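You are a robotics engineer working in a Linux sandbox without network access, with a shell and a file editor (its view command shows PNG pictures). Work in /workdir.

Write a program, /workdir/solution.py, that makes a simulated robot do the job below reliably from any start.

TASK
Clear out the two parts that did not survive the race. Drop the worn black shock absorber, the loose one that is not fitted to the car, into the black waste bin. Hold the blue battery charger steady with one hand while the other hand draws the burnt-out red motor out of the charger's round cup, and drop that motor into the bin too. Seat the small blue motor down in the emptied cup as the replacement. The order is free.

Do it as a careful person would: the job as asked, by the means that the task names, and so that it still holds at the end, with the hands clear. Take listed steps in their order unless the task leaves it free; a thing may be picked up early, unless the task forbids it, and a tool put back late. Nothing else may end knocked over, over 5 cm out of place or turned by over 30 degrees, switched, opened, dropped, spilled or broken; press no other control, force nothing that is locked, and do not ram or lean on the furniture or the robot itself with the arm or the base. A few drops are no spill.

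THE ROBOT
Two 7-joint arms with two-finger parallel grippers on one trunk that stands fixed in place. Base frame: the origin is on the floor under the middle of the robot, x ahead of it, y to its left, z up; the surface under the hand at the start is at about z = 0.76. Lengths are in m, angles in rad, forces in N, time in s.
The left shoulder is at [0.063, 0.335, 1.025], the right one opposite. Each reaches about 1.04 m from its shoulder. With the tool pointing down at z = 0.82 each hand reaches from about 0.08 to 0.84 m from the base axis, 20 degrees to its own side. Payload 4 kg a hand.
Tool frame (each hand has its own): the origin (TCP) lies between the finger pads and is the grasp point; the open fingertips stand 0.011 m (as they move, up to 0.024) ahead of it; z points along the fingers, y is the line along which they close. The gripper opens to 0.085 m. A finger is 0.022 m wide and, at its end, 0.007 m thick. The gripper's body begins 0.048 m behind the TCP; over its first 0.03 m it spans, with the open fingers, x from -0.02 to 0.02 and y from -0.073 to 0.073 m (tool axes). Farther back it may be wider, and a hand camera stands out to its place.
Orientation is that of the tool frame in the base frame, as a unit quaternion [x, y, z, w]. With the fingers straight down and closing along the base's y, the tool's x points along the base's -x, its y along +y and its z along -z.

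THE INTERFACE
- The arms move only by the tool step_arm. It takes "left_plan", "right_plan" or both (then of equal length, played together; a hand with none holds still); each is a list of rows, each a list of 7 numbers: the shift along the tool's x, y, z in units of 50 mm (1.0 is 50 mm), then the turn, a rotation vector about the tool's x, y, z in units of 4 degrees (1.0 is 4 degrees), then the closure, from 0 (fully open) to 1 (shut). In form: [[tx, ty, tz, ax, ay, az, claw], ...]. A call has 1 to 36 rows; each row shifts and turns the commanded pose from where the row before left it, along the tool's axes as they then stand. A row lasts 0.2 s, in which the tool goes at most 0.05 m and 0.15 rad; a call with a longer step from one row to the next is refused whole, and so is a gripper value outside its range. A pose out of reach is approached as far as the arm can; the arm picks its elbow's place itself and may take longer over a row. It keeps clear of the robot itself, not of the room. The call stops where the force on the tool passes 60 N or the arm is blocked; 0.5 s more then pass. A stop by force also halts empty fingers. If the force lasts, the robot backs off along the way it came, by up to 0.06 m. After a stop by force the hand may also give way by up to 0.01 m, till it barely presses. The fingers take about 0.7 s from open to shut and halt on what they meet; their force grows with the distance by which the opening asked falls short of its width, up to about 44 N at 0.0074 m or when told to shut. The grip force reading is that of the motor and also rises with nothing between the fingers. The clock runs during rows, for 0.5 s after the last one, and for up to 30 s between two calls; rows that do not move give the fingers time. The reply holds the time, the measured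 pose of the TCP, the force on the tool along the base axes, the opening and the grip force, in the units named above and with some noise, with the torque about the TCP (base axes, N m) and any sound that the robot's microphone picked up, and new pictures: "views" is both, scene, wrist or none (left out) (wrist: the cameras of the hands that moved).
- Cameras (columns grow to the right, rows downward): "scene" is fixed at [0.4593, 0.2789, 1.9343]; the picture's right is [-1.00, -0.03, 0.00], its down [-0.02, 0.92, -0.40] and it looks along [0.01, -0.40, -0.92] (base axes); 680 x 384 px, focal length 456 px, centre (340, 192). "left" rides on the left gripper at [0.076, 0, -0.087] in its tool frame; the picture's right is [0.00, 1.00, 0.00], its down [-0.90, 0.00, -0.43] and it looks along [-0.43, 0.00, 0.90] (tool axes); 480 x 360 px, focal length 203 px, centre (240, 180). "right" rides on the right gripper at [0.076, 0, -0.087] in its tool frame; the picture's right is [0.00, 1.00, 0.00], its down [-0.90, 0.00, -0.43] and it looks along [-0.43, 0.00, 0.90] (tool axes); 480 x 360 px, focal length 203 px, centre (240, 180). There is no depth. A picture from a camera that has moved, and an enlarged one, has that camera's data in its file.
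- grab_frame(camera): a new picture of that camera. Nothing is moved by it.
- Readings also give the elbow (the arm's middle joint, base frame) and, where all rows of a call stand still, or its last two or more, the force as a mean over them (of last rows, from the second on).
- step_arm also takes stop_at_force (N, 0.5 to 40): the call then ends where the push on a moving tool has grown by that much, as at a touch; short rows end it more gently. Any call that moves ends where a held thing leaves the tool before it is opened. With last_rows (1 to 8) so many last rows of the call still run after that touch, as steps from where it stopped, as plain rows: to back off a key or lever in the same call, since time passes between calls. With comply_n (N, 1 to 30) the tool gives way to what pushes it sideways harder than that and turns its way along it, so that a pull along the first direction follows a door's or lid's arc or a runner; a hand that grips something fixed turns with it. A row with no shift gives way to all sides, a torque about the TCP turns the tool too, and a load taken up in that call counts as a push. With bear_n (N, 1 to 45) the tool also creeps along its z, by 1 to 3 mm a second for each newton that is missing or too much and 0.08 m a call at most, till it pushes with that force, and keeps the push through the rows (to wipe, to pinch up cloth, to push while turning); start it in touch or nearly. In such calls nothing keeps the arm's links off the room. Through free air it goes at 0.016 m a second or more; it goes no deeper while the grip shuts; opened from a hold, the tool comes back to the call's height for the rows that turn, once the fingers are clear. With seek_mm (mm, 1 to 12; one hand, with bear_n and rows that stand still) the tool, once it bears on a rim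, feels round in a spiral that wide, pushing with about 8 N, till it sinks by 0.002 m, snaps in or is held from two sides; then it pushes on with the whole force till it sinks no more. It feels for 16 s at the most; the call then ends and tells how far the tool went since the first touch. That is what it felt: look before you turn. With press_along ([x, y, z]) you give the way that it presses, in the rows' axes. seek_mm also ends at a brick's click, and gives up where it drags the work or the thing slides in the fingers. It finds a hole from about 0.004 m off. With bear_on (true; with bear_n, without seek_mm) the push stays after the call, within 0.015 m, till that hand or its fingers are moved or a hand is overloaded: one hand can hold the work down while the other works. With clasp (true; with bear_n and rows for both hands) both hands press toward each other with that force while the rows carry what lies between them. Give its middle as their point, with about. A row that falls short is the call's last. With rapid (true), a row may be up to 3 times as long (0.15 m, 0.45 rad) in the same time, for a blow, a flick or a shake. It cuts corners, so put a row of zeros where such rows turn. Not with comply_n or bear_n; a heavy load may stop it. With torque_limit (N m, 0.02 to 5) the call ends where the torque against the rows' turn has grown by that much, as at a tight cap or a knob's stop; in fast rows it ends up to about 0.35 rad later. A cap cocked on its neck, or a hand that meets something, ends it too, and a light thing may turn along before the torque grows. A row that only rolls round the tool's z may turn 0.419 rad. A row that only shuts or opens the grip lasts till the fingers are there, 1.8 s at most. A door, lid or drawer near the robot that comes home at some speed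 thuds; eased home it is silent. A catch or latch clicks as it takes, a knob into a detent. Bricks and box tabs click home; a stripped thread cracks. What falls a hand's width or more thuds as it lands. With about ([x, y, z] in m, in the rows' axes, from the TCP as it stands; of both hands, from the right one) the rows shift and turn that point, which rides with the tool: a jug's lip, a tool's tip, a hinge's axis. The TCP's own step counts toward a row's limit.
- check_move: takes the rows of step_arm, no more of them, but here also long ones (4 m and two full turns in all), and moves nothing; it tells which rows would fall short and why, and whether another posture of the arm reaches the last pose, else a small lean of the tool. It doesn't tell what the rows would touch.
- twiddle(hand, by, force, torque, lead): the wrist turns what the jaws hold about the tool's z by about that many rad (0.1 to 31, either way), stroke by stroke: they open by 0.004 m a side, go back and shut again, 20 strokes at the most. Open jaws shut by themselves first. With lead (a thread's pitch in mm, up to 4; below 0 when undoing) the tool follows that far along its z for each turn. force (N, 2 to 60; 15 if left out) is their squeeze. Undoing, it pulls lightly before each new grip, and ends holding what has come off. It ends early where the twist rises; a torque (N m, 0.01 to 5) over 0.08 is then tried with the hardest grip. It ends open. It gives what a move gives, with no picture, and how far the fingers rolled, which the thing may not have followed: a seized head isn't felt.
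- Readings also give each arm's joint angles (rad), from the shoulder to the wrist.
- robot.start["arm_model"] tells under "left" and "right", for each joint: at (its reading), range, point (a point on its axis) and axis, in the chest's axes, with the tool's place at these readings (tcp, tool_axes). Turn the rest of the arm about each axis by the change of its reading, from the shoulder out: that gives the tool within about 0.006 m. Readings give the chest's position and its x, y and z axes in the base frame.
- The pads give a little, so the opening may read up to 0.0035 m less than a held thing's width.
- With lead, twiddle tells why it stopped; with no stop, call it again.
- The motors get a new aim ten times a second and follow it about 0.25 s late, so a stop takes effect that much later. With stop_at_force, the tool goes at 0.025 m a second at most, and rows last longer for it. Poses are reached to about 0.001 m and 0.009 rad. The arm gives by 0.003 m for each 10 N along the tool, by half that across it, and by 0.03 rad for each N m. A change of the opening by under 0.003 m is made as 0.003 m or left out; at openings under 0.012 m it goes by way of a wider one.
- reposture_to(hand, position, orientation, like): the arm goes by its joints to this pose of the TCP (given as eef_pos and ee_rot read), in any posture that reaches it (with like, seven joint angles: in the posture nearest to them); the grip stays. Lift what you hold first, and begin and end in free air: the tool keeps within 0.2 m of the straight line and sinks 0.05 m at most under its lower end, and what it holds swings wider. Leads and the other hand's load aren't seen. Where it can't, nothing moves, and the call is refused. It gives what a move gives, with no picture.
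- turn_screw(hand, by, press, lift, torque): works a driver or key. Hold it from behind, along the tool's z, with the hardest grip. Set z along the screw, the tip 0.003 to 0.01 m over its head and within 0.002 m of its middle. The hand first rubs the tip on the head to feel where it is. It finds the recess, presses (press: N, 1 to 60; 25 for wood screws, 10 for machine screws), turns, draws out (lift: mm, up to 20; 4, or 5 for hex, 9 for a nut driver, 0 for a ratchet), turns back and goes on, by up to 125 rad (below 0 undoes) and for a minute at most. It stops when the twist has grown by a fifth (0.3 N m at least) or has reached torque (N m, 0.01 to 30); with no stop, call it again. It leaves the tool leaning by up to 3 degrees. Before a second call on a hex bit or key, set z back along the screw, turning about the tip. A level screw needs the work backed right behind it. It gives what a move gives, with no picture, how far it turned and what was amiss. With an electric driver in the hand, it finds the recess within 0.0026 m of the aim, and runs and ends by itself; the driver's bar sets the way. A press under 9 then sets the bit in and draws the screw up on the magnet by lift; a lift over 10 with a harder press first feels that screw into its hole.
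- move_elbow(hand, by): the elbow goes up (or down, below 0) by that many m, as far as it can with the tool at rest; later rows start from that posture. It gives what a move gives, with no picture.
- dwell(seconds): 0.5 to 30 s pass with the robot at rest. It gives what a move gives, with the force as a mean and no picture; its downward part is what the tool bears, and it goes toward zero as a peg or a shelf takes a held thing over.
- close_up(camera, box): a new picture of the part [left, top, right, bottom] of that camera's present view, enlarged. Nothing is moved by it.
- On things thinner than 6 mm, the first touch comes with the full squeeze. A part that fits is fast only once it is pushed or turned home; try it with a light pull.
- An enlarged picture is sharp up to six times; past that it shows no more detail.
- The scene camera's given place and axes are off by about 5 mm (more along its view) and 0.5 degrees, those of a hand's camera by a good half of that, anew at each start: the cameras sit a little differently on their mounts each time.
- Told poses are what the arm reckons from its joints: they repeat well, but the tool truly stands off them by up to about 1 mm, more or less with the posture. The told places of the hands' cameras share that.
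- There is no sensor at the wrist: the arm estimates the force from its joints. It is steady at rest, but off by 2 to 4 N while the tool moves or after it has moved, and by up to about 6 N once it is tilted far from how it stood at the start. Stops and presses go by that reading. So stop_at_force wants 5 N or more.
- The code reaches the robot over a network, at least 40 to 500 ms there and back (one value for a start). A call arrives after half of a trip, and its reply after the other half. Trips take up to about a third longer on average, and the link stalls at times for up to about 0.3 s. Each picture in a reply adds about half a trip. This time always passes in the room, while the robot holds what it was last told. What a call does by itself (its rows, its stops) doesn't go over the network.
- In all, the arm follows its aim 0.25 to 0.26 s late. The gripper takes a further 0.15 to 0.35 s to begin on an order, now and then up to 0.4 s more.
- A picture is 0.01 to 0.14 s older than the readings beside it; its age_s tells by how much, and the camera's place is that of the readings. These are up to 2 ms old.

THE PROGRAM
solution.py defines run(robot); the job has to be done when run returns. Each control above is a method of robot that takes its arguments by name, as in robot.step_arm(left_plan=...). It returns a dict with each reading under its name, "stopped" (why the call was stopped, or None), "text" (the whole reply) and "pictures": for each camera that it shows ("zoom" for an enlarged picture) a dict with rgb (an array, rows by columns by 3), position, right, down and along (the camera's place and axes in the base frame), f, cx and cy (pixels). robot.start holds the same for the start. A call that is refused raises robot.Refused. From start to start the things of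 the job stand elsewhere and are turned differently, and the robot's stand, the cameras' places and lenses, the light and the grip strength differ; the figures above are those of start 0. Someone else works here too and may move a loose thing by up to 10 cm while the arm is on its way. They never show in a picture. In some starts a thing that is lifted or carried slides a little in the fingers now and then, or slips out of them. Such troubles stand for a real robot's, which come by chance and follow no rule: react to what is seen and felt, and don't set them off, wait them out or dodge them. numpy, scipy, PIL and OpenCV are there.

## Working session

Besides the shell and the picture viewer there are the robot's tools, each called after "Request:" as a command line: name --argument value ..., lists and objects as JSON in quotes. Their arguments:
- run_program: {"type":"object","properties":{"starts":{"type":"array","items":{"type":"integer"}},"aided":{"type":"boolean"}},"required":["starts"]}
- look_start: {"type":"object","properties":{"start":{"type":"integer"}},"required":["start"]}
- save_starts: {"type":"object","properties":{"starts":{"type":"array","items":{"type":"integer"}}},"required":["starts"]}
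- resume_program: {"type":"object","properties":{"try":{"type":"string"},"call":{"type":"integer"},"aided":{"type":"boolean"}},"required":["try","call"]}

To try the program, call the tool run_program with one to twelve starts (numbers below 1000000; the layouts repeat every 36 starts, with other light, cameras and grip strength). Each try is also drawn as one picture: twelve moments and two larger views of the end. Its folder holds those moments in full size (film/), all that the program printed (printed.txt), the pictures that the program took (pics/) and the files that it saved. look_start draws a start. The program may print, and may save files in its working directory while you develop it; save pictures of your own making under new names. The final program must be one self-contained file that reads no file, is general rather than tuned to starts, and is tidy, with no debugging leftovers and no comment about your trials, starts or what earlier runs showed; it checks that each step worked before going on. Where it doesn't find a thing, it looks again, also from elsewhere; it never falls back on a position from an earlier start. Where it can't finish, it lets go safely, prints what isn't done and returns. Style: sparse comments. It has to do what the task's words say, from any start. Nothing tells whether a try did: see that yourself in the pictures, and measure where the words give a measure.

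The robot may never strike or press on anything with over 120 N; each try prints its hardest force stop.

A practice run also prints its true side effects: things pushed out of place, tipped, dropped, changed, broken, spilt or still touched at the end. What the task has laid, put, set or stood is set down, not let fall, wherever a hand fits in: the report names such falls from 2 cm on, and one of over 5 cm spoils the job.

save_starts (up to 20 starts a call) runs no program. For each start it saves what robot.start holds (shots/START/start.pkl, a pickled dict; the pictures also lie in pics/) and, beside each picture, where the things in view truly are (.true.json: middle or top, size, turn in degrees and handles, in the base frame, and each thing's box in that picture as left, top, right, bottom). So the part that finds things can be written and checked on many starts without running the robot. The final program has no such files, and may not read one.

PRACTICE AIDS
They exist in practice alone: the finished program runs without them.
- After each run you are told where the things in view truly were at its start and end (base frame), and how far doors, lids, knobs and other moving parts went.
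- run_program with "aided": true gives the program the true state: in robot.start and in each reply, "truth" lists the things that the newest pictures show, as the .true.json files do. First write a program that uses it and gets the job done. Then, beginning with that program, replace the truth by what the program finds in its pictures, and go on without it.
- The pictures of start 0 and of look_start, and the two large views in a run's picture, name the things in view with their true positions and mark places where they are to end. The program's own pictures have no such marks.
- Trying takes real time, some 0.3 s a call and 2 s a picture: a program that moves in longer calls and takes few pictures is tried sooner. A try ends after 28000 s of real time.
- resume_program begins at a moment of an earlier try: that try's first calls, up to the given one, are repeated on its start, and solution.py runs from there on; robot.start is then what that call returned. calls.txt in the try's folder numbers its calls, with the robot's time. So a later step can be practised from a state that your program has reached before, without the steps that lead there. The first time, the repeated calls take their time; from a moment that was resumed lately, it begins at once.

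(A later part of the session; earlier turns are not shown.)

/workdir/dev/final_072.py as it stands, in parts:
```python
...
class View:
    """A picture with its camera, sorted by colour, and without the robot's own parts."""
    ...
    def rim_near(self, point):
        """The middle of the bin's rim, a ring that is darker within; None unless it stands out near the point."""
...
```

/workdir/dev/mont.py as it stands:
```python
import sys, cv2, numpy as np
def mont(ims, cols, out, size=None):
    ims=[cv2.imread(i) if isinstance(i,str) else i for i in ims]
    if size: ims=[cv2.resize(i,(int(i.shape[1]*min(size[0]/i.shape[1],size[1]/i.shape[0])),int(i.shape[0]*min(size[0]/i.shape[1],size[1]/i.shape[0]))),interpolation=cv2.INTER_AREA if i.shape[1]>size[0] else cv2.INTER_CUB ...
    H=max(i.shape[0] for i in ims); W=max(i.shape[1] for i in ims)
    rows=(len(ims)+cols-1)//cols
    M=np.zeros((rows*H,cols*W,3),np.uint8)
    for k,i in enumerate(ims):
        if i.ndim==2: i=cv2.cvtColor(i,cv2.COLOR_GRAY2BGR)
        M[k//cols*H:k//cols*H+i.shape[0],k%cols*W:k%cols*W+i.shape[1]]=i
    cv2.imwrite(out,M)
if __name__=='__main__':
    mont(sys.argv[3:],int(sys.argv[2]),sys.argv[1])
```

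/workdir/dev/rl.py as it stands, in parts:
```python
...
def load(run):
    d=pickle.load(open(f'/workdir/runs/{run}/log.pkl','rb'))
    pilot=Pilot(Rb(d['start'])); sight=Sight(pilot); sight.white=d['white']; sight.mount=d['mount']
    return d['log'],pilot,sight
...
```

View /workdir/v/y.png

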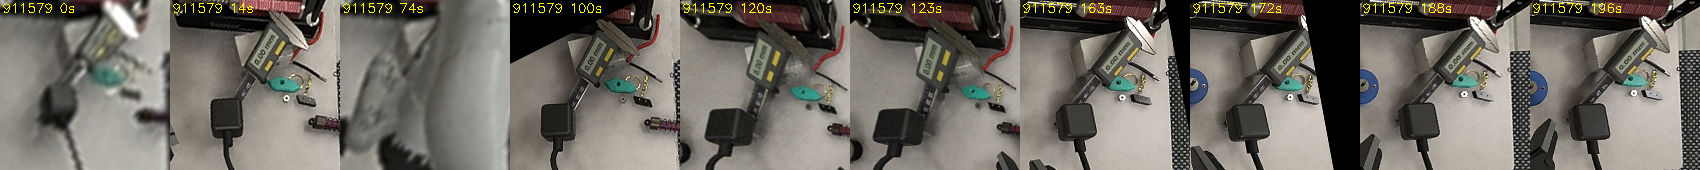

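```bash
cd /workdir; sed -n 615,650p solution.py; sed -n 755,775p solution.py; sed -n 900,912p solution.py; sed -n 955,976p solution.py; sed -n 1645,1668p solution.py; sed -n 1726,1790p solution.py
```

```text
class View:
    """A picture with its camera, sorted by colour, and without the robot's own parts."""

    def __init__(self, picture, white, centres, radii):
        self.eye, self.f = np.array(picture["position"]), picture["f"]
        self.axes = np.array([picture[key] for key in ("right", "down", "along")])
        self.centre = np.array([picture["cx"], picture["cy"]]) - 0.5
        colour = cv2.GaussianBlur(np.array(picture["rgb"], np.float32), (0, 0), 0.7)
        self.size = np.array(colour.shape[1::-1])
        self.free = np.ones(colour.shape[:2], np.float32)
        for rim in rings(centres - self.eye, radii):
            if (rim @ self.axes[2]).min() > 0.02:
                fill(self.free, self.project(self.eye + rim), 0)
        self.white = self.bench_colour(colour) if white is None else white
        self.colour = (colour / self.white).astype(np.float32)
        self.kinds = sort_colours(self.colour)
        self.match = {kind: (share - 0.4) / 0.6 * self.free for kind, share in self.kinds.items()}

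    def bench_colour(self, colour):
        x, y = np.meshgrid(np.arange(0.25, 0.95, 0.01), np.arange(-0.5, 0.5, 0.01))
        pixels = self.project(np.dstack([x, y, 0 * x + TABLE_Z]))
        seen = sample(colour, pixels)[sample(self.free, pixels) > 0.9]
        seen = seen if len(seen) > 300 else colour.reshape(-1, 3)
        seen = seen[np.argsort(seen.sum(1))]
        return np.median(seen[int(0.65 * len(seen)):int(0.92 * len(seen))], axis=0)

    def project(self, points):
        ahead = (points - self.eye) @ self.axes.T
        return self.f * ahead[..., :2] / np.maximum(ahead[..., 2:], 0.004) + self.centre

    def on_level(self, pixel, z):
        ray = np.r_[(pixel - self.centre) / self.f, 1] @ self.axes
        return self.eye + ray * (z - self.eye[2]) / min(ray[2], -1e-3)

    def contrast(self, darker, lighter):
        """For each row of darker points, how well it stands out from the row of lighter ones beside it."""
        light, a, b = np.log(self.colour.max(2) + 0.04), self.project(darker), self.project(lighter)
        rise = np.tanh((sample(light, b) - sample(light, a)) / 0.7)
        return (sample(self.free, a) * sample(self.free, b) * (rise - 0.3)).mean(1)

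    def rim_near(self, point):
        """The middle of the bin's rim, a ring that is darker within; None unless it stands out near the point."""
        ring, middle = heading(np.arange(90) * np.pi / 45), np.r_[point[:2], BIN_TOP]
        for step, count, band in ((0.005, 26, 0.007), (0.001, 8, 0.004)):
            middles = middle + lattice(step, count)
            contrast = self.contrast(*(middles[:, None] + ring * (BIN_RADIUS + side) for side in (-band, band)))
            middle = middles[np.argmax(contrast)]
            rivals = contrast[np.linalg.norm(middles - middle, axis=1) > 0.025]
            if len(rivals) and contrast.max() < max(0.15, rivals.max() + 0.08):
                return None
        return middle

    def bench_error(self, bench):
        """How far the bench stands from this pose, judged by the edges of its mat if they are seen from above."""
        line = self.eye - np.r_[placed(board_of(bench), MAT_EDGES[1, 0]), TABLE_Z]
    SPACE = np.stack(grid(np.arange(0.1, 1.15, 0.005), np.arange(-0.8, 0.8, 0.005), 0.768 + 0.008 * np.arange(13)),
                     -1, dtype=np.float32).reshape(320, -1, 3)

    def __init__(self, pilot):
        self.pilot, self.known = pilot, {}
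        self.lost = {"shock": None, "blue": None}  # things to be found, and where they last were
        self.glimpsed = set()  # things seen only in passing
        self.white, self.mount = {}, {}
        self.dark, self.lumps = np.zeros(self.CELLS.shape[:2], bool), np.empty((0, 3))
        self.line, self.air = np.zeros((2, *self.SPACE.shape[:2]), bool)
        self.cord, self.lying_cord = [], []
        self.trim = 0.0  # how much of the allowance round the bench's other things is given up

        for motor in riders:
            self.known[motor] = upright(*self.cup())

    def view(self, camera, picture, load=True):
        pilot = self.pilot
        bodies = [pilot.arms[h].body(pilot.joints(h), pilot.balls(h) if load else hand_balls(pilot.width(h))) for h in HANDS]
        if camera in self.mount:
            picture = {**picture, "position": picture["position"] + pilot.pose(camera)[1] @ self.mount[camera]}
        view = View(picture, self.white.get(camera), np.vstack([body[0][0] for body in bodies]),
                    np.concatenate([body[1] for body in bodies]) * 1.1 + 0.001)
        self.white[camera] = view.white
        return view

    def look(self, camera):
        picture = self.pilot.call("grab_frame", camera=camera)["pictures"][camera]
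        if camera in HANDS and camera not in self.mount:
            self.mount[camera] = mount_error(self.view(camera, picture), self.pilot.pose(camera), self.pilot.width(camera))
        view, bench = self.view(camera, picture), self.known.get("bench")
        if bench:
            self.known["bench"] = bench[0] + view.bench_error(bench), bench[1]
        return view

    def grip_reaches(self, name, hand, styles=None, most=40):
        """Ways to grip a loose thing; styles, if given, holds the merit of each usable style of grip on a motor."""
        sight, pose = self.sight, self.sight.known[name]
        others = sight.solids((name,))
        if name == "shock":
            grips = [(*shock_grips(pose, others), (0.036, 0.046, 0.056), 2 * SHOCK_RADIUS)]
        else:
            position, rotation, style, merit = motor_grips(pose)
            merit = merit - 1.2 * np.abs(np.arccos(np.clip(-rotation[:, 2, 2], -1, 1)) - 0.35) - 0.3 * camera_under(rotation)
            if styles is not None:
                merit = merit + [styles.get(s, -np.inf) for s in style]
            grips = [(position, rotation, merit - loss, (width,), 2 * MOTOR_RADIUS) for width, loss in ((0.06, 0), (0.048, 0.6))]
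        if styles is None and abs(pose[1][2, 2]) < 0.2:
            grips.append((*end_grips(name, pose, others), (OPEN,), 0.06))
        found = []
        for position, rotation, merit, widths, shut in grips:
            for width in widths:
                free = np.isfinite(merit) & (closing_room(position, rotation, width, shut, others) > 0)
                found += self.reaches(hand, position[free], rotation[free], width, merit[free], sight.solids(), most=most)
            if any(reach.merit > -3 for reach in found):
                break
        return found

    def waste_reaches(self, name, hands, most=20):
    def hold_reaches(self, hand):
        """Pinches on the walls of the charger's battery tray, with the fingertips just over its deck."""
        charger = self.sight.known["charger"]
        spots = [(-0.0735, 0.038, np.pi / 2), (0.0735, 0.04, np.pi / 2)]
        spots += [(x, y, 0.0) for x in (-0.052, -0.025, 0.0, 0.03) for y in (0.0665, 0.0095)]
        spot, tilt, roll = grid(np.arange(len(spots)), np.radians(np.arange(-65, 66, 5)), [0, np.pi])
        spots = np.array(spots)[spot]
        rotation = leaning(yaw_of(charger) + spots[:, 2], tilt, roll)
        position = np.c_[placed(charger, spots[:, :2]), DECK_Z + 0.002 + tip_drop(rotation, 0)]
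        position[:, :2] -= rotation[:, :2, 2] * (tip_reach(0) - 0.004)
        merit = -np.abs(tilt) - 0.3 * camera_under(rotation) + 6 * np.linalg.norm(spots[:, :2] - CUP, axis=1)
        return self.reaches(hand, position, rotation, 0.022, merit, self.sight.solids(), 0 * UP, 60)

    def paired_holds(self, hands):
        """Holds on the charger that leave the other hand room to draw the red motor."""
        self.sight.need("red")
        pilot, found = self.pilot, []
        for hand in hands:
            draws = self.grip_reaches("red", other(hand), most=150)
            if not draws:
                continue
            merits = np.array([draw.merit for draw in draws]) + max(self.bin_merit(other(hand)), -5)
            trails = np.vstack([draw.trail[[0, 5, -1]] for draw in draws])
            centres, radii, _ = pilot.arms[other(hand)].body(trails, hand_balls(0.06))
            for hold in self.hold_reaches(hand):
                body, body_radii, _ = pilot.arms[hand].body(hold.trail[-1], hand_balls(0.003))
                gap = gap_between(centres, radii, body[0], body_radii).reshape(-1, 3).min(1)
                if gap.max() > 0.022:
                    hold.merit += (merits + 40 * np.minimum(gap, 0.06))[gap > 0.022].max()
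                    found.append(hold)
        return found

    def draw_red(self):
        pilot = self.pilot
        hold = self.close_in("charger", self.paired_holds)
        self.pinch("charger", hold, 0.001, 0.008)
        try:
            pilot.bear(hold.hand, 14, bear_on=True)
            pilot.busy = hold.hand
            self.take("red", self.close_in("red", lambda _: self.grip_reaches("red", other(hold.hand))))
        except NoWay:
            self.failed.append(hold)
            raise
        finally:
            pilot.busy = None
            self.back_out(hold, 0.008)

    def discard(self, name):
        sight = self.sight
        last = sight.lost.get(name)
        if last is not None and sight.in_bin(last, 0.035) and last[2] > 0.84:
            del sight.lost[name]
            return
        sight.need(name)
        if sight.in_bin(sight.known[name][0], 0.02):
            del sight.known[name]
            return
        if name == "red" and np.linalg.norm(sight.known[name][0] - sight.cup()) < 0.025:
            self.draw_red()
        else:
            self.pick_up(name, lambda hands: self.waste_reaches(name, hands))
        self.throw_away()

    def blue_reaches(self, hands):
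        """Grips on the blue motor with which the hand also gets down to the cup."""
```

```bash
cd /workdir/runs; cat > ../dev/binshift.py <<'E'
"""Bin shift at each drop of the red motor, from the hand's pictures before and after."""
import sys, glob, json, numpy as np, cv2
sys.path.insert(0,'/workdir/dev')
import final_072 as S
def view(j):
    p=json.load(open(j)); p['rgb']=cv2.imread(j.replace('.json','.png'))[...,::-1]
    return S.View(p,np.array([200.,200,200]),np.array([[0,0,-5.0]]),np.array([0.01]))
out=[]
for d in sys.argv[1:]:
    hs=[f for f in sorted(glob.glob(d+'/pics/*.json')) if 'zoom' not in f and 'scene' not in f and 'true' not in f][4:]
    for a,b in zip(hs,hs[1:]):
        ja,jb=json.load(open(a)),json.load(open(b))
        if np.linalg.norm(np.subtract(ja['position'],jb['position']))>0.008 or ja['position'][2]<1.05: continue
        A=cv2.imread(a.replace('.json','.png'))
        hsv=cv2.cvtColor(A,cv2.COLOR_BGR2HSV)[130:270,200:280]
        red=(((hsv[...,0]<8)|(hsv[...,0]>172))&(hsv[...,1]>120)&(hsv[...,2]>40)).mean()
        if red<0.05: continue
        al,dn=np.array(ja['along']),np.array(ja['down'])
        z=0.9*al-0.43*dn; x=-0.43*al-0.9*dn
        tcp=np.array(ja['position'])-0.076*x+0.087*z
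        r0,r1=view(a).rim_near(tcp),view(b).rim_near(tcp)
        sh=np.nan if r0 is None or r1 is None else 1000*np.linalg.norm(r1-r0)
        out.append((d,int(d.split('start')[-1])%36,np.degrees(np.arccos(np.clip(-z[2],-1,1))),x[2],sh,None if r0 is None else (1000*(tcp-r0)[:2]).round()))
for o in out:
    if o[2]>25 or not o[4]<6: print('%s L%d tilt %.0f xz %.2f shift %.0f off %s'%o)
s=np.array([o[4] for o in out]); print(len(s),np.isnan(s).sum(),np.nanpercentile(s,[50,75,90,95,100]))
E
python ../dev/binshift.py 0[3-7]*_start*; rm -rf ../dev/__pycache__
```

```text
036_start106546 L22 tilt 16 xz -0.26 shift nan off None
036_start121351 L31 tilt 4 xz 0.00 shift 6 off [-6. -2.]
037_start195200 L8 tilt 75 xz 0.96 shift 44 off [3. 4.]
037_start210398 L14 tilt 4 xz -0.00 shift 9 off [ 1. -9.]
037_start217997 L17 tilt 60 xz 0.87 shift 23 off [4. 3.]
043_start3608 L8 tilt 60 xz 0.86 shift 16 off [-20.  -5.]
043_start3617 L17 tilt 50 xz 0.76 shift 2 off [-5. 10.]
043_start3644 L8 tilt 55 xz 0.82 shift 4 off [-41. -12.]
043_start3653 L17 tilt 50 xz -0.76 shift 8 off [-48.  -6.]
043_start3680 L8 tilt 65 xz 0.90 shift 17 off [ 8. 12.]
043_start3689 L17 tilt 50 xz -0.76 shift 2 off [-2. -1.]
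043_start3716 L8 tilt 55 xz 0.82 shift 5 off [-38. -18.]
043_start3725 L17 tilt 55 xz 0.82 shift 0 off [13.  0.]
043_start3752 L8 tilt 55 xz 0.82 shift 12 off [-33. -31.]
043_start3788 L8 tilt 60 xz 0.86 shift 1 off [-17.  -7.]
044_start336462 L6 tilt 4 xz 0.00 shift nan off None
044_start361386 L18 tilt 16 xz 0.26 shift nan off None
044_start380079 L27 tilt 16 xz 0.26 shift nan off [ 6. -6.]
047_start660464 L8 tilt 55 xz 0.82 shift nan off None
047_start679157 L17 tilt 55 xz 0.82 shift 6 off [6. 2.]
047_start685388 L20 tilt 16 xz 0.26 shift nan off [  6. -10.]
047_start704081 L29 tilt 30 xz -0.49 shift 53 off [-27. -12.]
047_start710312 L32 tilt 4 xz -0.00 shift 6 off [ 9. -4.]
052_start540001 L1 tilt 4 xz -0.00 shift nan off None
052_start558694 L10 tilt 4 xz -0.00 shift nan off None
054_start726233 L5 tilt 16 xz 0.26 shift 11 off [-4. -7.]
054_start732464 L8 tilt 60 xz 0.87 shift nan off None
054_start738695 L11 tilt 16 xz -0.26 shift nan off None
054_start751157 L17 tilt 55 xz 0.82 shift 3 off [ 0. -5.]
054_start776081 L29 tilt 4 xz -0.00 shift 8 off [2. 3.]
056_start763619 L23 tilt 4 xz 0.00 shift 6 off [ 3. -9.]
065_start900008 L8 tilt 50 xz 0.76 shift 1 off [-33. -13.]
065_start900095 L23 tilt 4 xz 0.00 shift nan off None
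066_start910043 L35 tilt 4 xz -0.00 shift nan off None
066_start910232 L8 tilt 55 xz 0.82 shift 4 off [-35. -11.]
068_start911099 L11 tilt 4 xz 0.00 shift nan off None
068_start911151 L27 tilt 16 xz 0.26 shift nan off [ 2. -4.]
072_start911497 L13 tilt 16 xz 0.26 shift nan off None
072_start911749 L13 tilt 16 xz 0.26 shift nan off [10. -7.]
072_start911789 L17 tilt 50 xz -0.76 shift 25 off [-43.  -2.]
135 16 [ 2.          3.16227766  6.32455532 12.06096099 53.33854141]
```

```bash
cd /workdir/runs/047_start704081; python - <<'E'
from PIL import Image
import glob
fs=sorted(glob.glob('film/*.png'))
s=Image.new('RGB',(1280,760))
for i,f in enumerate(['083_right','089_right']):
    s.paste(Image.open('pics/'+f+'.png').convert('RGB').point(lambda v:int(255*(v/255)**0.6)),(i*640,0))
for i,f in enumerate([fs[0],fs[-1]]):
    s.paste(Image.open(f).convert('RGB'),(i*640,360))
s.save('/workdir/v/z.png')
E
```

```text
(no output)
```

View /workdir/v/z.png

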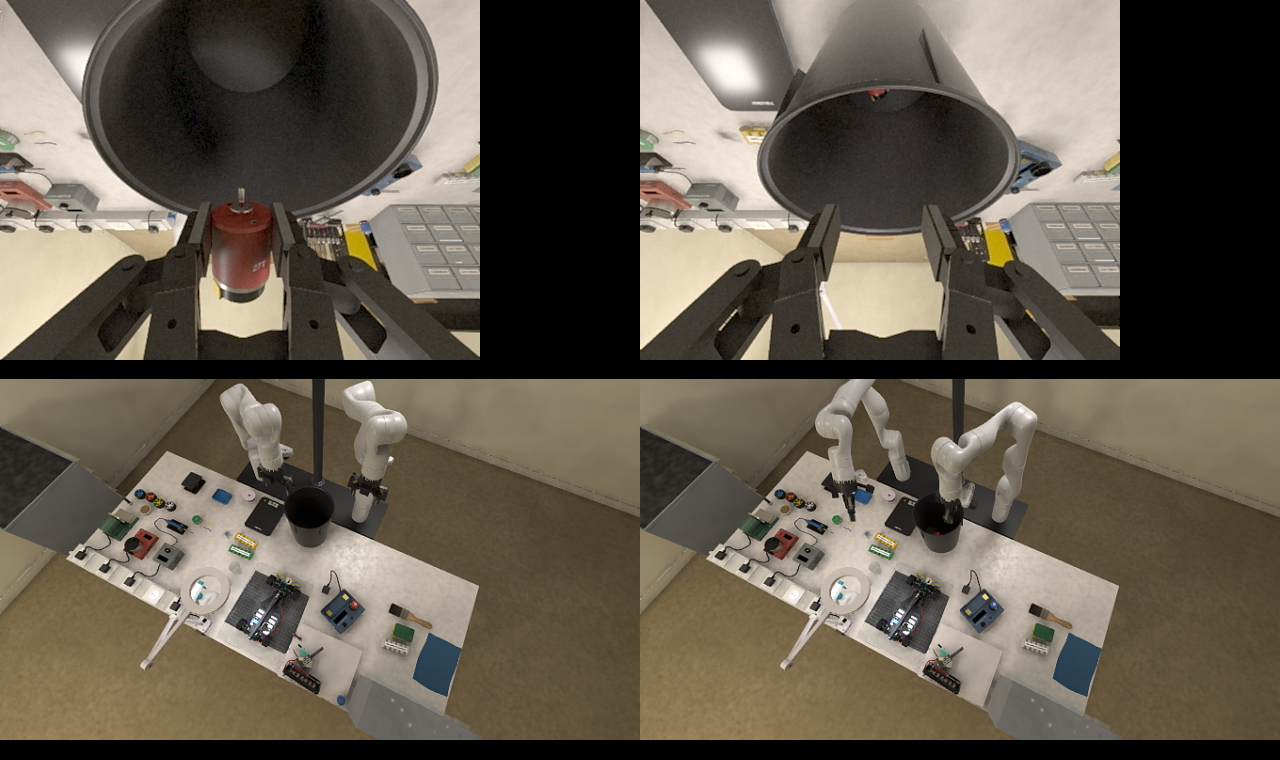

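```bash
cd /workdir; cat dev/allfake.sh; sed -n 1,200p dev/fake.py; cat dev/harness.py | head -80
```

```text
export OMP_NUM_THREADS=1 OPENBLAS_NUM_THREADS=1; cd /workdir; python3 dev/fake.py $(seq 0 17) > /tmp/f1.txt 2>&1 & python3 dev/fake.py $(seq 18 35) > /tmp/f2.txt 2>&1; wait; cat /tmp/f1.txt /tmp/f2.txt
"""Kinematic stand-in for the robot, to test the planner offline."""
import sys,time,copy; sys.path.insert(0,'/workdir/dev')
from geo import start_of,bench_of,truth_of
src=''.join(open('/workdir/dev/'+f).read() for f in ('p1_model.py','p2_pilot.py','p4_job.py'))
exec(src)
class Fake:
    class Refused(Exception): pass
    def __init__(s,n):
        s.start=start_of(n); s.n=n
        s.A={h:Arm(s.start['arm_model'][h],np.array(s.start['chest position']),np.array(s.start['chest axes'])) for h in HANDS}
        s.q={h:np.array(s.start[h+'_joint angles']) for h in HANDS}; s.w={h:0.085 for h in HANDS}
        s.cmd={h:[v[0] for v in s.A[h].forward(s.q[h])[:2]] for h in HANDS}; s.calls=0; s.minroom=9
    def reply(s,stopped=None):
        d={'stopped':stopped,'text':'','t':s.calls}; s.calls+=1
        for h in HANDS:
            p,r,_,_=s.A[h].forward(s.q[h])
            d.update({h+'_eef_pos':p[0],h+'_ee_rot':Rotation.from_matrix(r[0]).as_quat(),h+'_joint angles':s.q[h],h+'_width':s.w[h],h+'_force':[0,0,0]})
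        return d
    def step_arm(s,left_plan=None,right_plan=None,**k):
        h='left' if left_plan else 'right'; plan=left_plan or right_plan
        for i,row in enumerate(plan):
            assert np.linalg.norm(row[:3])<=1.0 and np.radians(4*np.linalg.norm(row[3:6]))<=0.15, row
            p,r=s.cmd[h]; p=p+r@np.array(row[:3])*0.05; r=r@Rotation.from_rotvec(np.radians(4*np.array(row[3:6]))).as_matrix(); s.cmd[h]=[p,r]
            q,ok=s.A[h].inverse(s.q[h][None],p[None],r[None],4); s.q[h]=q[0]
            if not ok[0]: print('      SHORT',h,q[0].round(2))
            s.w[h]=0.085*(1-row[6])
            if row[6]==1: s.w[h]=s.thick
        return s.reply()
    def reposture_to(s,hand,position,orientation,like):
        s.q[hand]=np.array(like); s.cmd[hand]=[np.array(position),Rotation.from_quat(orientation).as_matrix()]
        return s.reply()
class Sight:
    def __init__(s,pilot):
        n=pilot.robot.n; T=truth_of(n); c=T['battery charger']; s.pilot=pilot
        s.known={'bench':bench_of(n),'bin':np.array(T['waste bin']['centre'][:2]),'charger':np.r_[c['centre'][:2],np.radians(c['yaw'])],
          'red':(np.array(T['red']['centre'])-UP*0.027,UP),'blue':(np.array(T['blue']['centre'])-UP*0.027,UP),
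          'shock':(np.array(T['shock absorber']['centre']),heading(np.radians(T['shock absorber']['yaw'])))}
        s.seated=False
    def inspect(s,name,hand):
        s.pilot.robot.thick={'charger':0.004 if 'red' in s.known else 0.036,'red':0.036,'blue':0.036,'shock':0.016}.get(name,s.pilot.robot.__dict__.get('thick'))
        if name=='blue' and s.seated: s.known['blue']=(np.r_[placed(s.known['charger'],CUP),DECK_Z],UP)
    def in_hand(s,hand,b,a): s.seated=True; return b,a
def desc(r):
    z=r.rotation[:,2]
    return f"{r.hand[0]} az{np.degrees(np.arctan2(z[1],z[0])):.0f} t{np.degrees(np.arccos(min(1,-z[2]))):.0f}{'v' if r.rotation[2,0]<-0.05 else ''} w{r.width*1000:.0f} m{r.merit:.1f}"
if __name__=='__main__':
    import builtins
    for n in (map(int,sys.argv[1:]) if len(sys.argv)>1 else range(36)):
        t=time.time(); job=Job(Fake(n)); out=[]
        gi=job.go_in
        job.go_in=lambda r:(out.append(desc(r)),gi(r))
        print=lambda *a:None if a[0]=='seat' else builtins.print(*a)
        for step in (job.clear_red,job.seat_blue,job.clear_shock):
            try: step()
            except Trouble as e: out.append(f'!!{step.__name__}: {e}'); job.let_go('left'); job.let_go('right')
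        print(n,' | '.join(out),f'calls {job.pilot.robot.calls} {time.time()-t:.0f}s')


import pickle, time, traceback, functools
DBG = open("dbg.txt", "w")
LOG = []
def dbg(*a): print(*a, file=DBG, flush=True)
def _f(v, k=3): return "[" + " ".join(f"{x:.{k}f}" for x in np.ravel(v)) + "]"
def _desc(r):
    z = r.rotation[:, 2]
    return f"{r.hand[0]} {_f(r.position)} az{np.degrees(np.arctan2(z[1], z[0])):.0f} t{np.degrees(np.arccos(min(1, -z[2]))):.0f}{'v' if r.rotation[2, 0] < -0.05 else ''} w{r.width * 1000:.0f} m{r.merit:.1f}"
_run = run
_S = {"truth": {}, "pics": 0, "depth": 0}
def _wrap(cls, name, show=lambda *a, **k: "", res=None):
    f = getattr(cls, name)
    @functools.wraps(f)
    def g(self, *a, **k):
        pilot = getattr(self, "pilot", self)
        dbg(" " * _S["depth"] + f"{name} {show(*a, **k)} t={pilot.state['t']:.0f}")
        _S["depth"] += 1
        try:
            r = f(self, *a, **k)
            if res: dbg(" " * _S["depth"] + "->", res(self, r, *a))
            return r
        except Trouble as e:
            if not hasattr(e, "told"): dbg(" " * _S["depth"] + "!!", type(e).__name__, e); e.told = 1
            raise
        finally:
            _S["depth"] -= 1
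    setattr(cls, name, g)
def _err(name, pose):
    T = _S["truth"]
    key = {"bin": "waste bin", "charger": "battery charger", "shock": "shock absorber"}.get(name, "electric motor")
    c = pose[0] + (pose[1][:, 2] * 0.027 if name in ("red", "blue") else 0)
    ts = T.get(key)
    s = f"{_f(c)} " + (f"yaw{np.degrees(yaw_of(pose)):.0f}" if name in ("bin", "charger") else f"ax{_f(pose[1][:, 2], 2)}")
    if not ts: return s
    t = min(ts, key=lambda t: np.linalg.norm(c - t["centre"]))
    e = (c - t["centre"]) * 1000
    return s + f" err{_f(e[:2] if name in ('bin', 'charger') else e, 1)} true yaw{t['yaw']:.0f} tilt{t['tilt']:.0f}"
_call = Pilot.call
def _loud(self, tool, **a):
    try:
        r = _call(self, tool, **a)
    except NoWay as e:
        dbg("REFUSED", e, {k: _f(v) for k, v in a.items() if k in ("position", "like")}, [_f(self.joints(h)) for h in HANDS])
        raise
    if r.get("pictures"):
        _S["pics"] += 1
        for cam, pic in r["pictures"].items():
            LOG.append(dict(n=_S["pics"], cam=a.get("camera"), zoom=cam == "zoom", pic=pic, truth=r.get("truth"), known=dict(_S["job"].sight.known), clutter=(_S["job"].sight.lumps, list(_S["job"].sight.cord)), load=dict(self.load),
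                            held=(_S["job"].hand, _S["job"].held, _S["job"].grasp), state={k: v for k, v in self.state.items() if k not in ("pictures", "text", "truth")}))
        now = {}
        for t in r.get("truth") or []:
            if "centre" in t: now.setdefault(t["name"], []).append(t)
        _S["truth"].update(now)
    extra = [l for l in r["text"].split("\n") if l and not l.startswith(("left_", "right_", "chest", "t:", "truth", "left joints", "right joints")) and "cx and cy" not in l]
    extra = [l[:170] for l in extra if "taken" not in l]
    if extra and not r.get("pictures"): dbg(" " * _S["depth"] + "#", tool, self.state["t"], extra)
    return r
Pilot.call = _loud
for _n in ("discard", "pick_up", "close_in"): _wrap(Job, _n, lambda n, *a: n)
for _n in ("seat_blue", "draw_red", "throw_away", "put_down", "hover", "push_out"): _wrap(Job, _n)
_wrap(Job, "carry", res=lambda s, r, *a: f"{_f(s.pilot.aim[s.hand][0])} tilt {np.degrees(np.arccos(-s.pilot.aim[s.hand][1][2, 2].clip(-1, 1))):.0f}")
_wrap(Job, "lower_into_bin", res=lambda s, r, *a: _f(s.pilot.aim[s.hand][0]))
_wrap(Job, "lower_into_cup", res=lambda s, r, *a: f"{r} base {_f(s.pilot.pose(s.hand)[0] + s.pilot.pose(s.hand)[1] @ s.grasp[0], 4)} F{_f(s.pilot.force(s.hand), 1)}")
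_wrap(Job, "pinch", lambda n, r, *a: _desc(r), lambda s, _, n, r, *a: f"width {s.pilot.width(r.hand):.4f}")
_wrap(Job, "come_to", lambda r: _desc(r))
_wrap(Pilot, "park", lambda h, *a: h)
_wrap(Sight, "search", lambda n: n)
_wrap(Sight, "orient", res=lambda s, r: f"bench {_f(s.known['bench'][0])} {np.degrees(yaw_of(s.known['bench'])):.0f} " + " ".join(_err(n, p) for n, p in s.known.items() if n != "bench"))
_wrap(Sight, "look_down_on", lambda p: _f(p), lambda s, r, *a: r)
_wrap(Sight, "in_hand", res=lambda s, r, h, n, g, v: f"pic{_S['pics']} moved {_f((r[0] - g[0]) * 1000, 1)} " + _err(n, (s.pilot.pose(h)[0] + s.pilot.pose(h)[1] @ r[0], s.pilot.pose(h)[1] @ r[1])))
_note, _forget, _detect, _review = Sight.note, Sight.forget, Sight.detect, Sight.review
def _n(self, name, pose): dbg(" " * _S["depth"] + f"= {name} pic{_S['pics']}", _err(name, pose)); _note(self, name, pose)
def _g(self, name):
    if name in self.known: dbg(" " * _S["depth"] + f"forget {name} pic{_S['pics']}")
    _forget(self, name)
def _d(self, name, hand, view):
    r = _detect(self, name, hand, view)
    if not r: dbg(" " * _S["depth"] + f"NOT SEEN {name} pic{_S['pics']}")
```

```bash
cd /workdir; cat dev/exp_far.py | head -70; echo ------; cat dev/exp.py | head -60; ls -t dev/q*.py | head -3; cat dev/geo.py | head -50
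```

```text
TILTS = np.r_[0, 15, 30, 45, 50, 55, 60, 65, 75, 90]
def _dp(self):
    azimuth, tilt, roll, inward = grid(np.radians(np.arange(-180, 180, 15)), np.radians(TILTS), [0, np.pi], [0, 0.025, 0.05])
    position = np.r_[self.sight.known["bin"][0][:2], BIN_TOP + 0.07] - heading(azimuth) * inward[:, None]
    return position, leaning(azimuth, tilt, roll), -25 * inward - 3 * np.maximum(tilt - 0.15, 0) - 6 * np.maximum(tilt - 0.9, 0)
Job.drop_poses = _dp
_lib = Job.lower_into_bin
def _l(self, lowest):
    _lib(self, lowest)
    p, r = self.pilot.pose(self.hand)
    mid = p + r @ (self.grasp[0] + self.grasp[1][:, 2] * 0.025)
    print("DROP", self.held, self.hand, "tilt %.0f" % np.degrees(np.arccos(-r[2, 2])), "mid", np.round(mid - np.r_[self.sight.known["bin"][0][:2], 0], 3), "axis", np.round(r @ self.grasp[1][:, 2], 2))
Job.lower_into_bin = _l
def run(robot):
    job = Job(robot)
    job.work({"red": ""})
    t = lambda s: [np.array(x["centre"]) for x in s["truth"] if x["name"] == "waste bin"][0]
    print("SHIFT", np.round(t(job.pilot.call("grab_frame", camera="scene")) - t(robot.start), 3))
------


def run(robot):
    job = Job(robot); pilot, sight = job.pilot, job.sight
    sight.known = {"bench": upright(0.895, 0.077, TABLE_Z), "bin": upright(0.408, -0.281, TABLE_Z), "charger": upright(0.508, 0.066, DECK_Z, np.radians(-38))}
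    middle, axis = np.array([0.783, -0.101, 0.769]), heading(np.radians(2.0))
    CANT, OVER, W = np.radians(15), 0.001, 0.028
    tilt, roll = grid(np.radians(np.arange(0, 40, 5)), [0, np.pi])
    rotation = turn(axis, CANT) @ leaning(np.radians(2.0) + 0 * tilt, tilt, roll)
    position = middle - rotation[:, :, 2] * (tip_reach(0.016) - 0.004)
    corners = np.array([(x, s * (w / 2 + t), tip_reach(w)) for x in (-0.011, 0.011) for s in (-1, 1) for w in (W, 0.015) for t in (0, 0.007)])
    pts = position[:, None] + corners @ rotation.transpose(0, 2, 1)
    level = np.where(pts[..., 1] > middle[1], BOARD_Z, PLATE_Z)
    rise = (level + OVER - pts[..., 2]).max(1)
    position = position - rotation[:, :, 2] * (rise / -rotation[:, 2, 2])[:, None]
    found = [r for h in HANDS for r in job.reaches(h, position, rotation, W, -2 * tilt, sight.solids(), LIFT)]
    print([(r.hand, r.rotation[:, 2].round(2), round(r.merit, 1)) for r in found[:3]], len(found))
    reach = max(found, key=lambda r: r.merit); h = reach.hand
    print(reach.position, reach.rotation.round(2))
    if "truth" not in robot.start: return
    job.come_to(reach)
    def tell(tag):
        r = pilot.call("grab_frame", camera=h)
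        print(tag, pilot.pose(h)[0].round(4), pilot.width(h), pilot.force(h), [(t["centre"], t["yaw"], t["tilt"]) for t in r["truth"] if t["name"] == "shock absorber"])
    print(pilot.glide(h, [(reach.position, reach.rotation)], 0.02, stop_at_force=9)); tell("in")
    pilot.grip(h, 0); tell("shut")
    pilot.shift(h, UP * 0.06, 0.012); tell("up")
    pilot.shift(h, UP * 0.1); pilot.call("dwell", seconds=10); tell("up")
dev/q32.py
dev/q34.py
dev/q33.py
import pickle, numpy as np, cv2, sys, json
sys.path.insert(0,'/workdir/dev')
from mont import mont
def proj(p,X):
    d=np.asarray(X)-p['position']; z=d@p['along']
    return np.stack([p['cx']+p['f']*(d@p['right'])/z,p['cy']+p['f']*(d@p['down'])/z],-1)
def ray(p,u,v):
    d=p['along']+p['right']*(u-p['cx'])/p['f']+p['down']*(v-p['cy'])/p['f']; return d/np.linalg.norm(d)
def onz(p,u,v,z):
    d=ray(p,u,v); return p['position']+d*(z-p['position'][2])/d[2]
def tri(obs):
    A=np.zeros((3,3));b=np.zeros(3)
    for p,u,v in obs:
        d=ray(p,u,v);M=np.eye(3)-np.outer(d,d);A+=M;b+=M@p['position']
    return np.linalg.solve(A,b)
def loadpic(path):
    p={k:(np.array(v) if isinstance(v,list) else v) for k,v in json.load(open(path+'.json')).items()}
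    p['rgb']=cv2.imread(path+'.png')[:,:,::-1].copy(); return p
def rectify(p,o,ex,ey,ur,vr,s,grid=None):
    u=np.arange(ur[0],ur[1],1/s); v=np.arange(vr[0],vr[1],1/s)
    U,V=np.meshgrid(u,v)
    X=np.array(o)+U[...,None]*np.array(ex)+V[...,None]*np.array(ey)
    uv=(proj(p,X)-0.5).astype(np.float32)
    im=cv2.remap(p['rgb'][:,:,::-1],uv[...,0],uv[...,1],cv2.INTER_CUBIC)
    if grid:
        im=(255*(im/255.)**0.7).astype(np.uint8)
        for k in np.arange(np.ceil(ur[0]/grid)*grid,ur[1],grid):
            x=int(round((k-ur[0])*s))
            for kk in np.arange(np.ceil(vr[0]/grid)*grid,vr[1],grid):
                y=int(round((kk-vr[0])*s)); cv2.circle(im,(x,y),1,(0,255,255),-1)
                cv2.putText(im,f'{kk*1000:.0f}',(0,y+4),0,0.35,(0,0,255),1)
            cv2.putText(im,f'{k*1000:.0f}',(x-10,12),0,0.35,(0,0,255),1)
    return im

def truth_of(s):
    T={}
    for c in ('scene','left','right'):
        for th in json.load(open(f'/workdir/shots/{s}/pics/000_{c}.true.json'))['things']:
            if 'size' in th: T[(th['name'],tuple(th.get('centre',th.get('top'))))]=th
    out={}
    for (n,c),th in T.items():
        if n=='electric motor': n='red' if c[2]>0.82 else 'blue'
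        out[n]=th
    return out
def bench_of(s):
    """true pose of the pit board's middle (x, y, yaw)"""
    if s%36==15: return np.array([0.89,0.077,0.])
    t=truth_of(s)['shock absorber']; c=np.array(t['centre'][:2])
    if t['yaw']>0: return np.r_[c-[0.056,0.155],np.pi]
    return np.r_[c+[0.056,0.155],0.]
```

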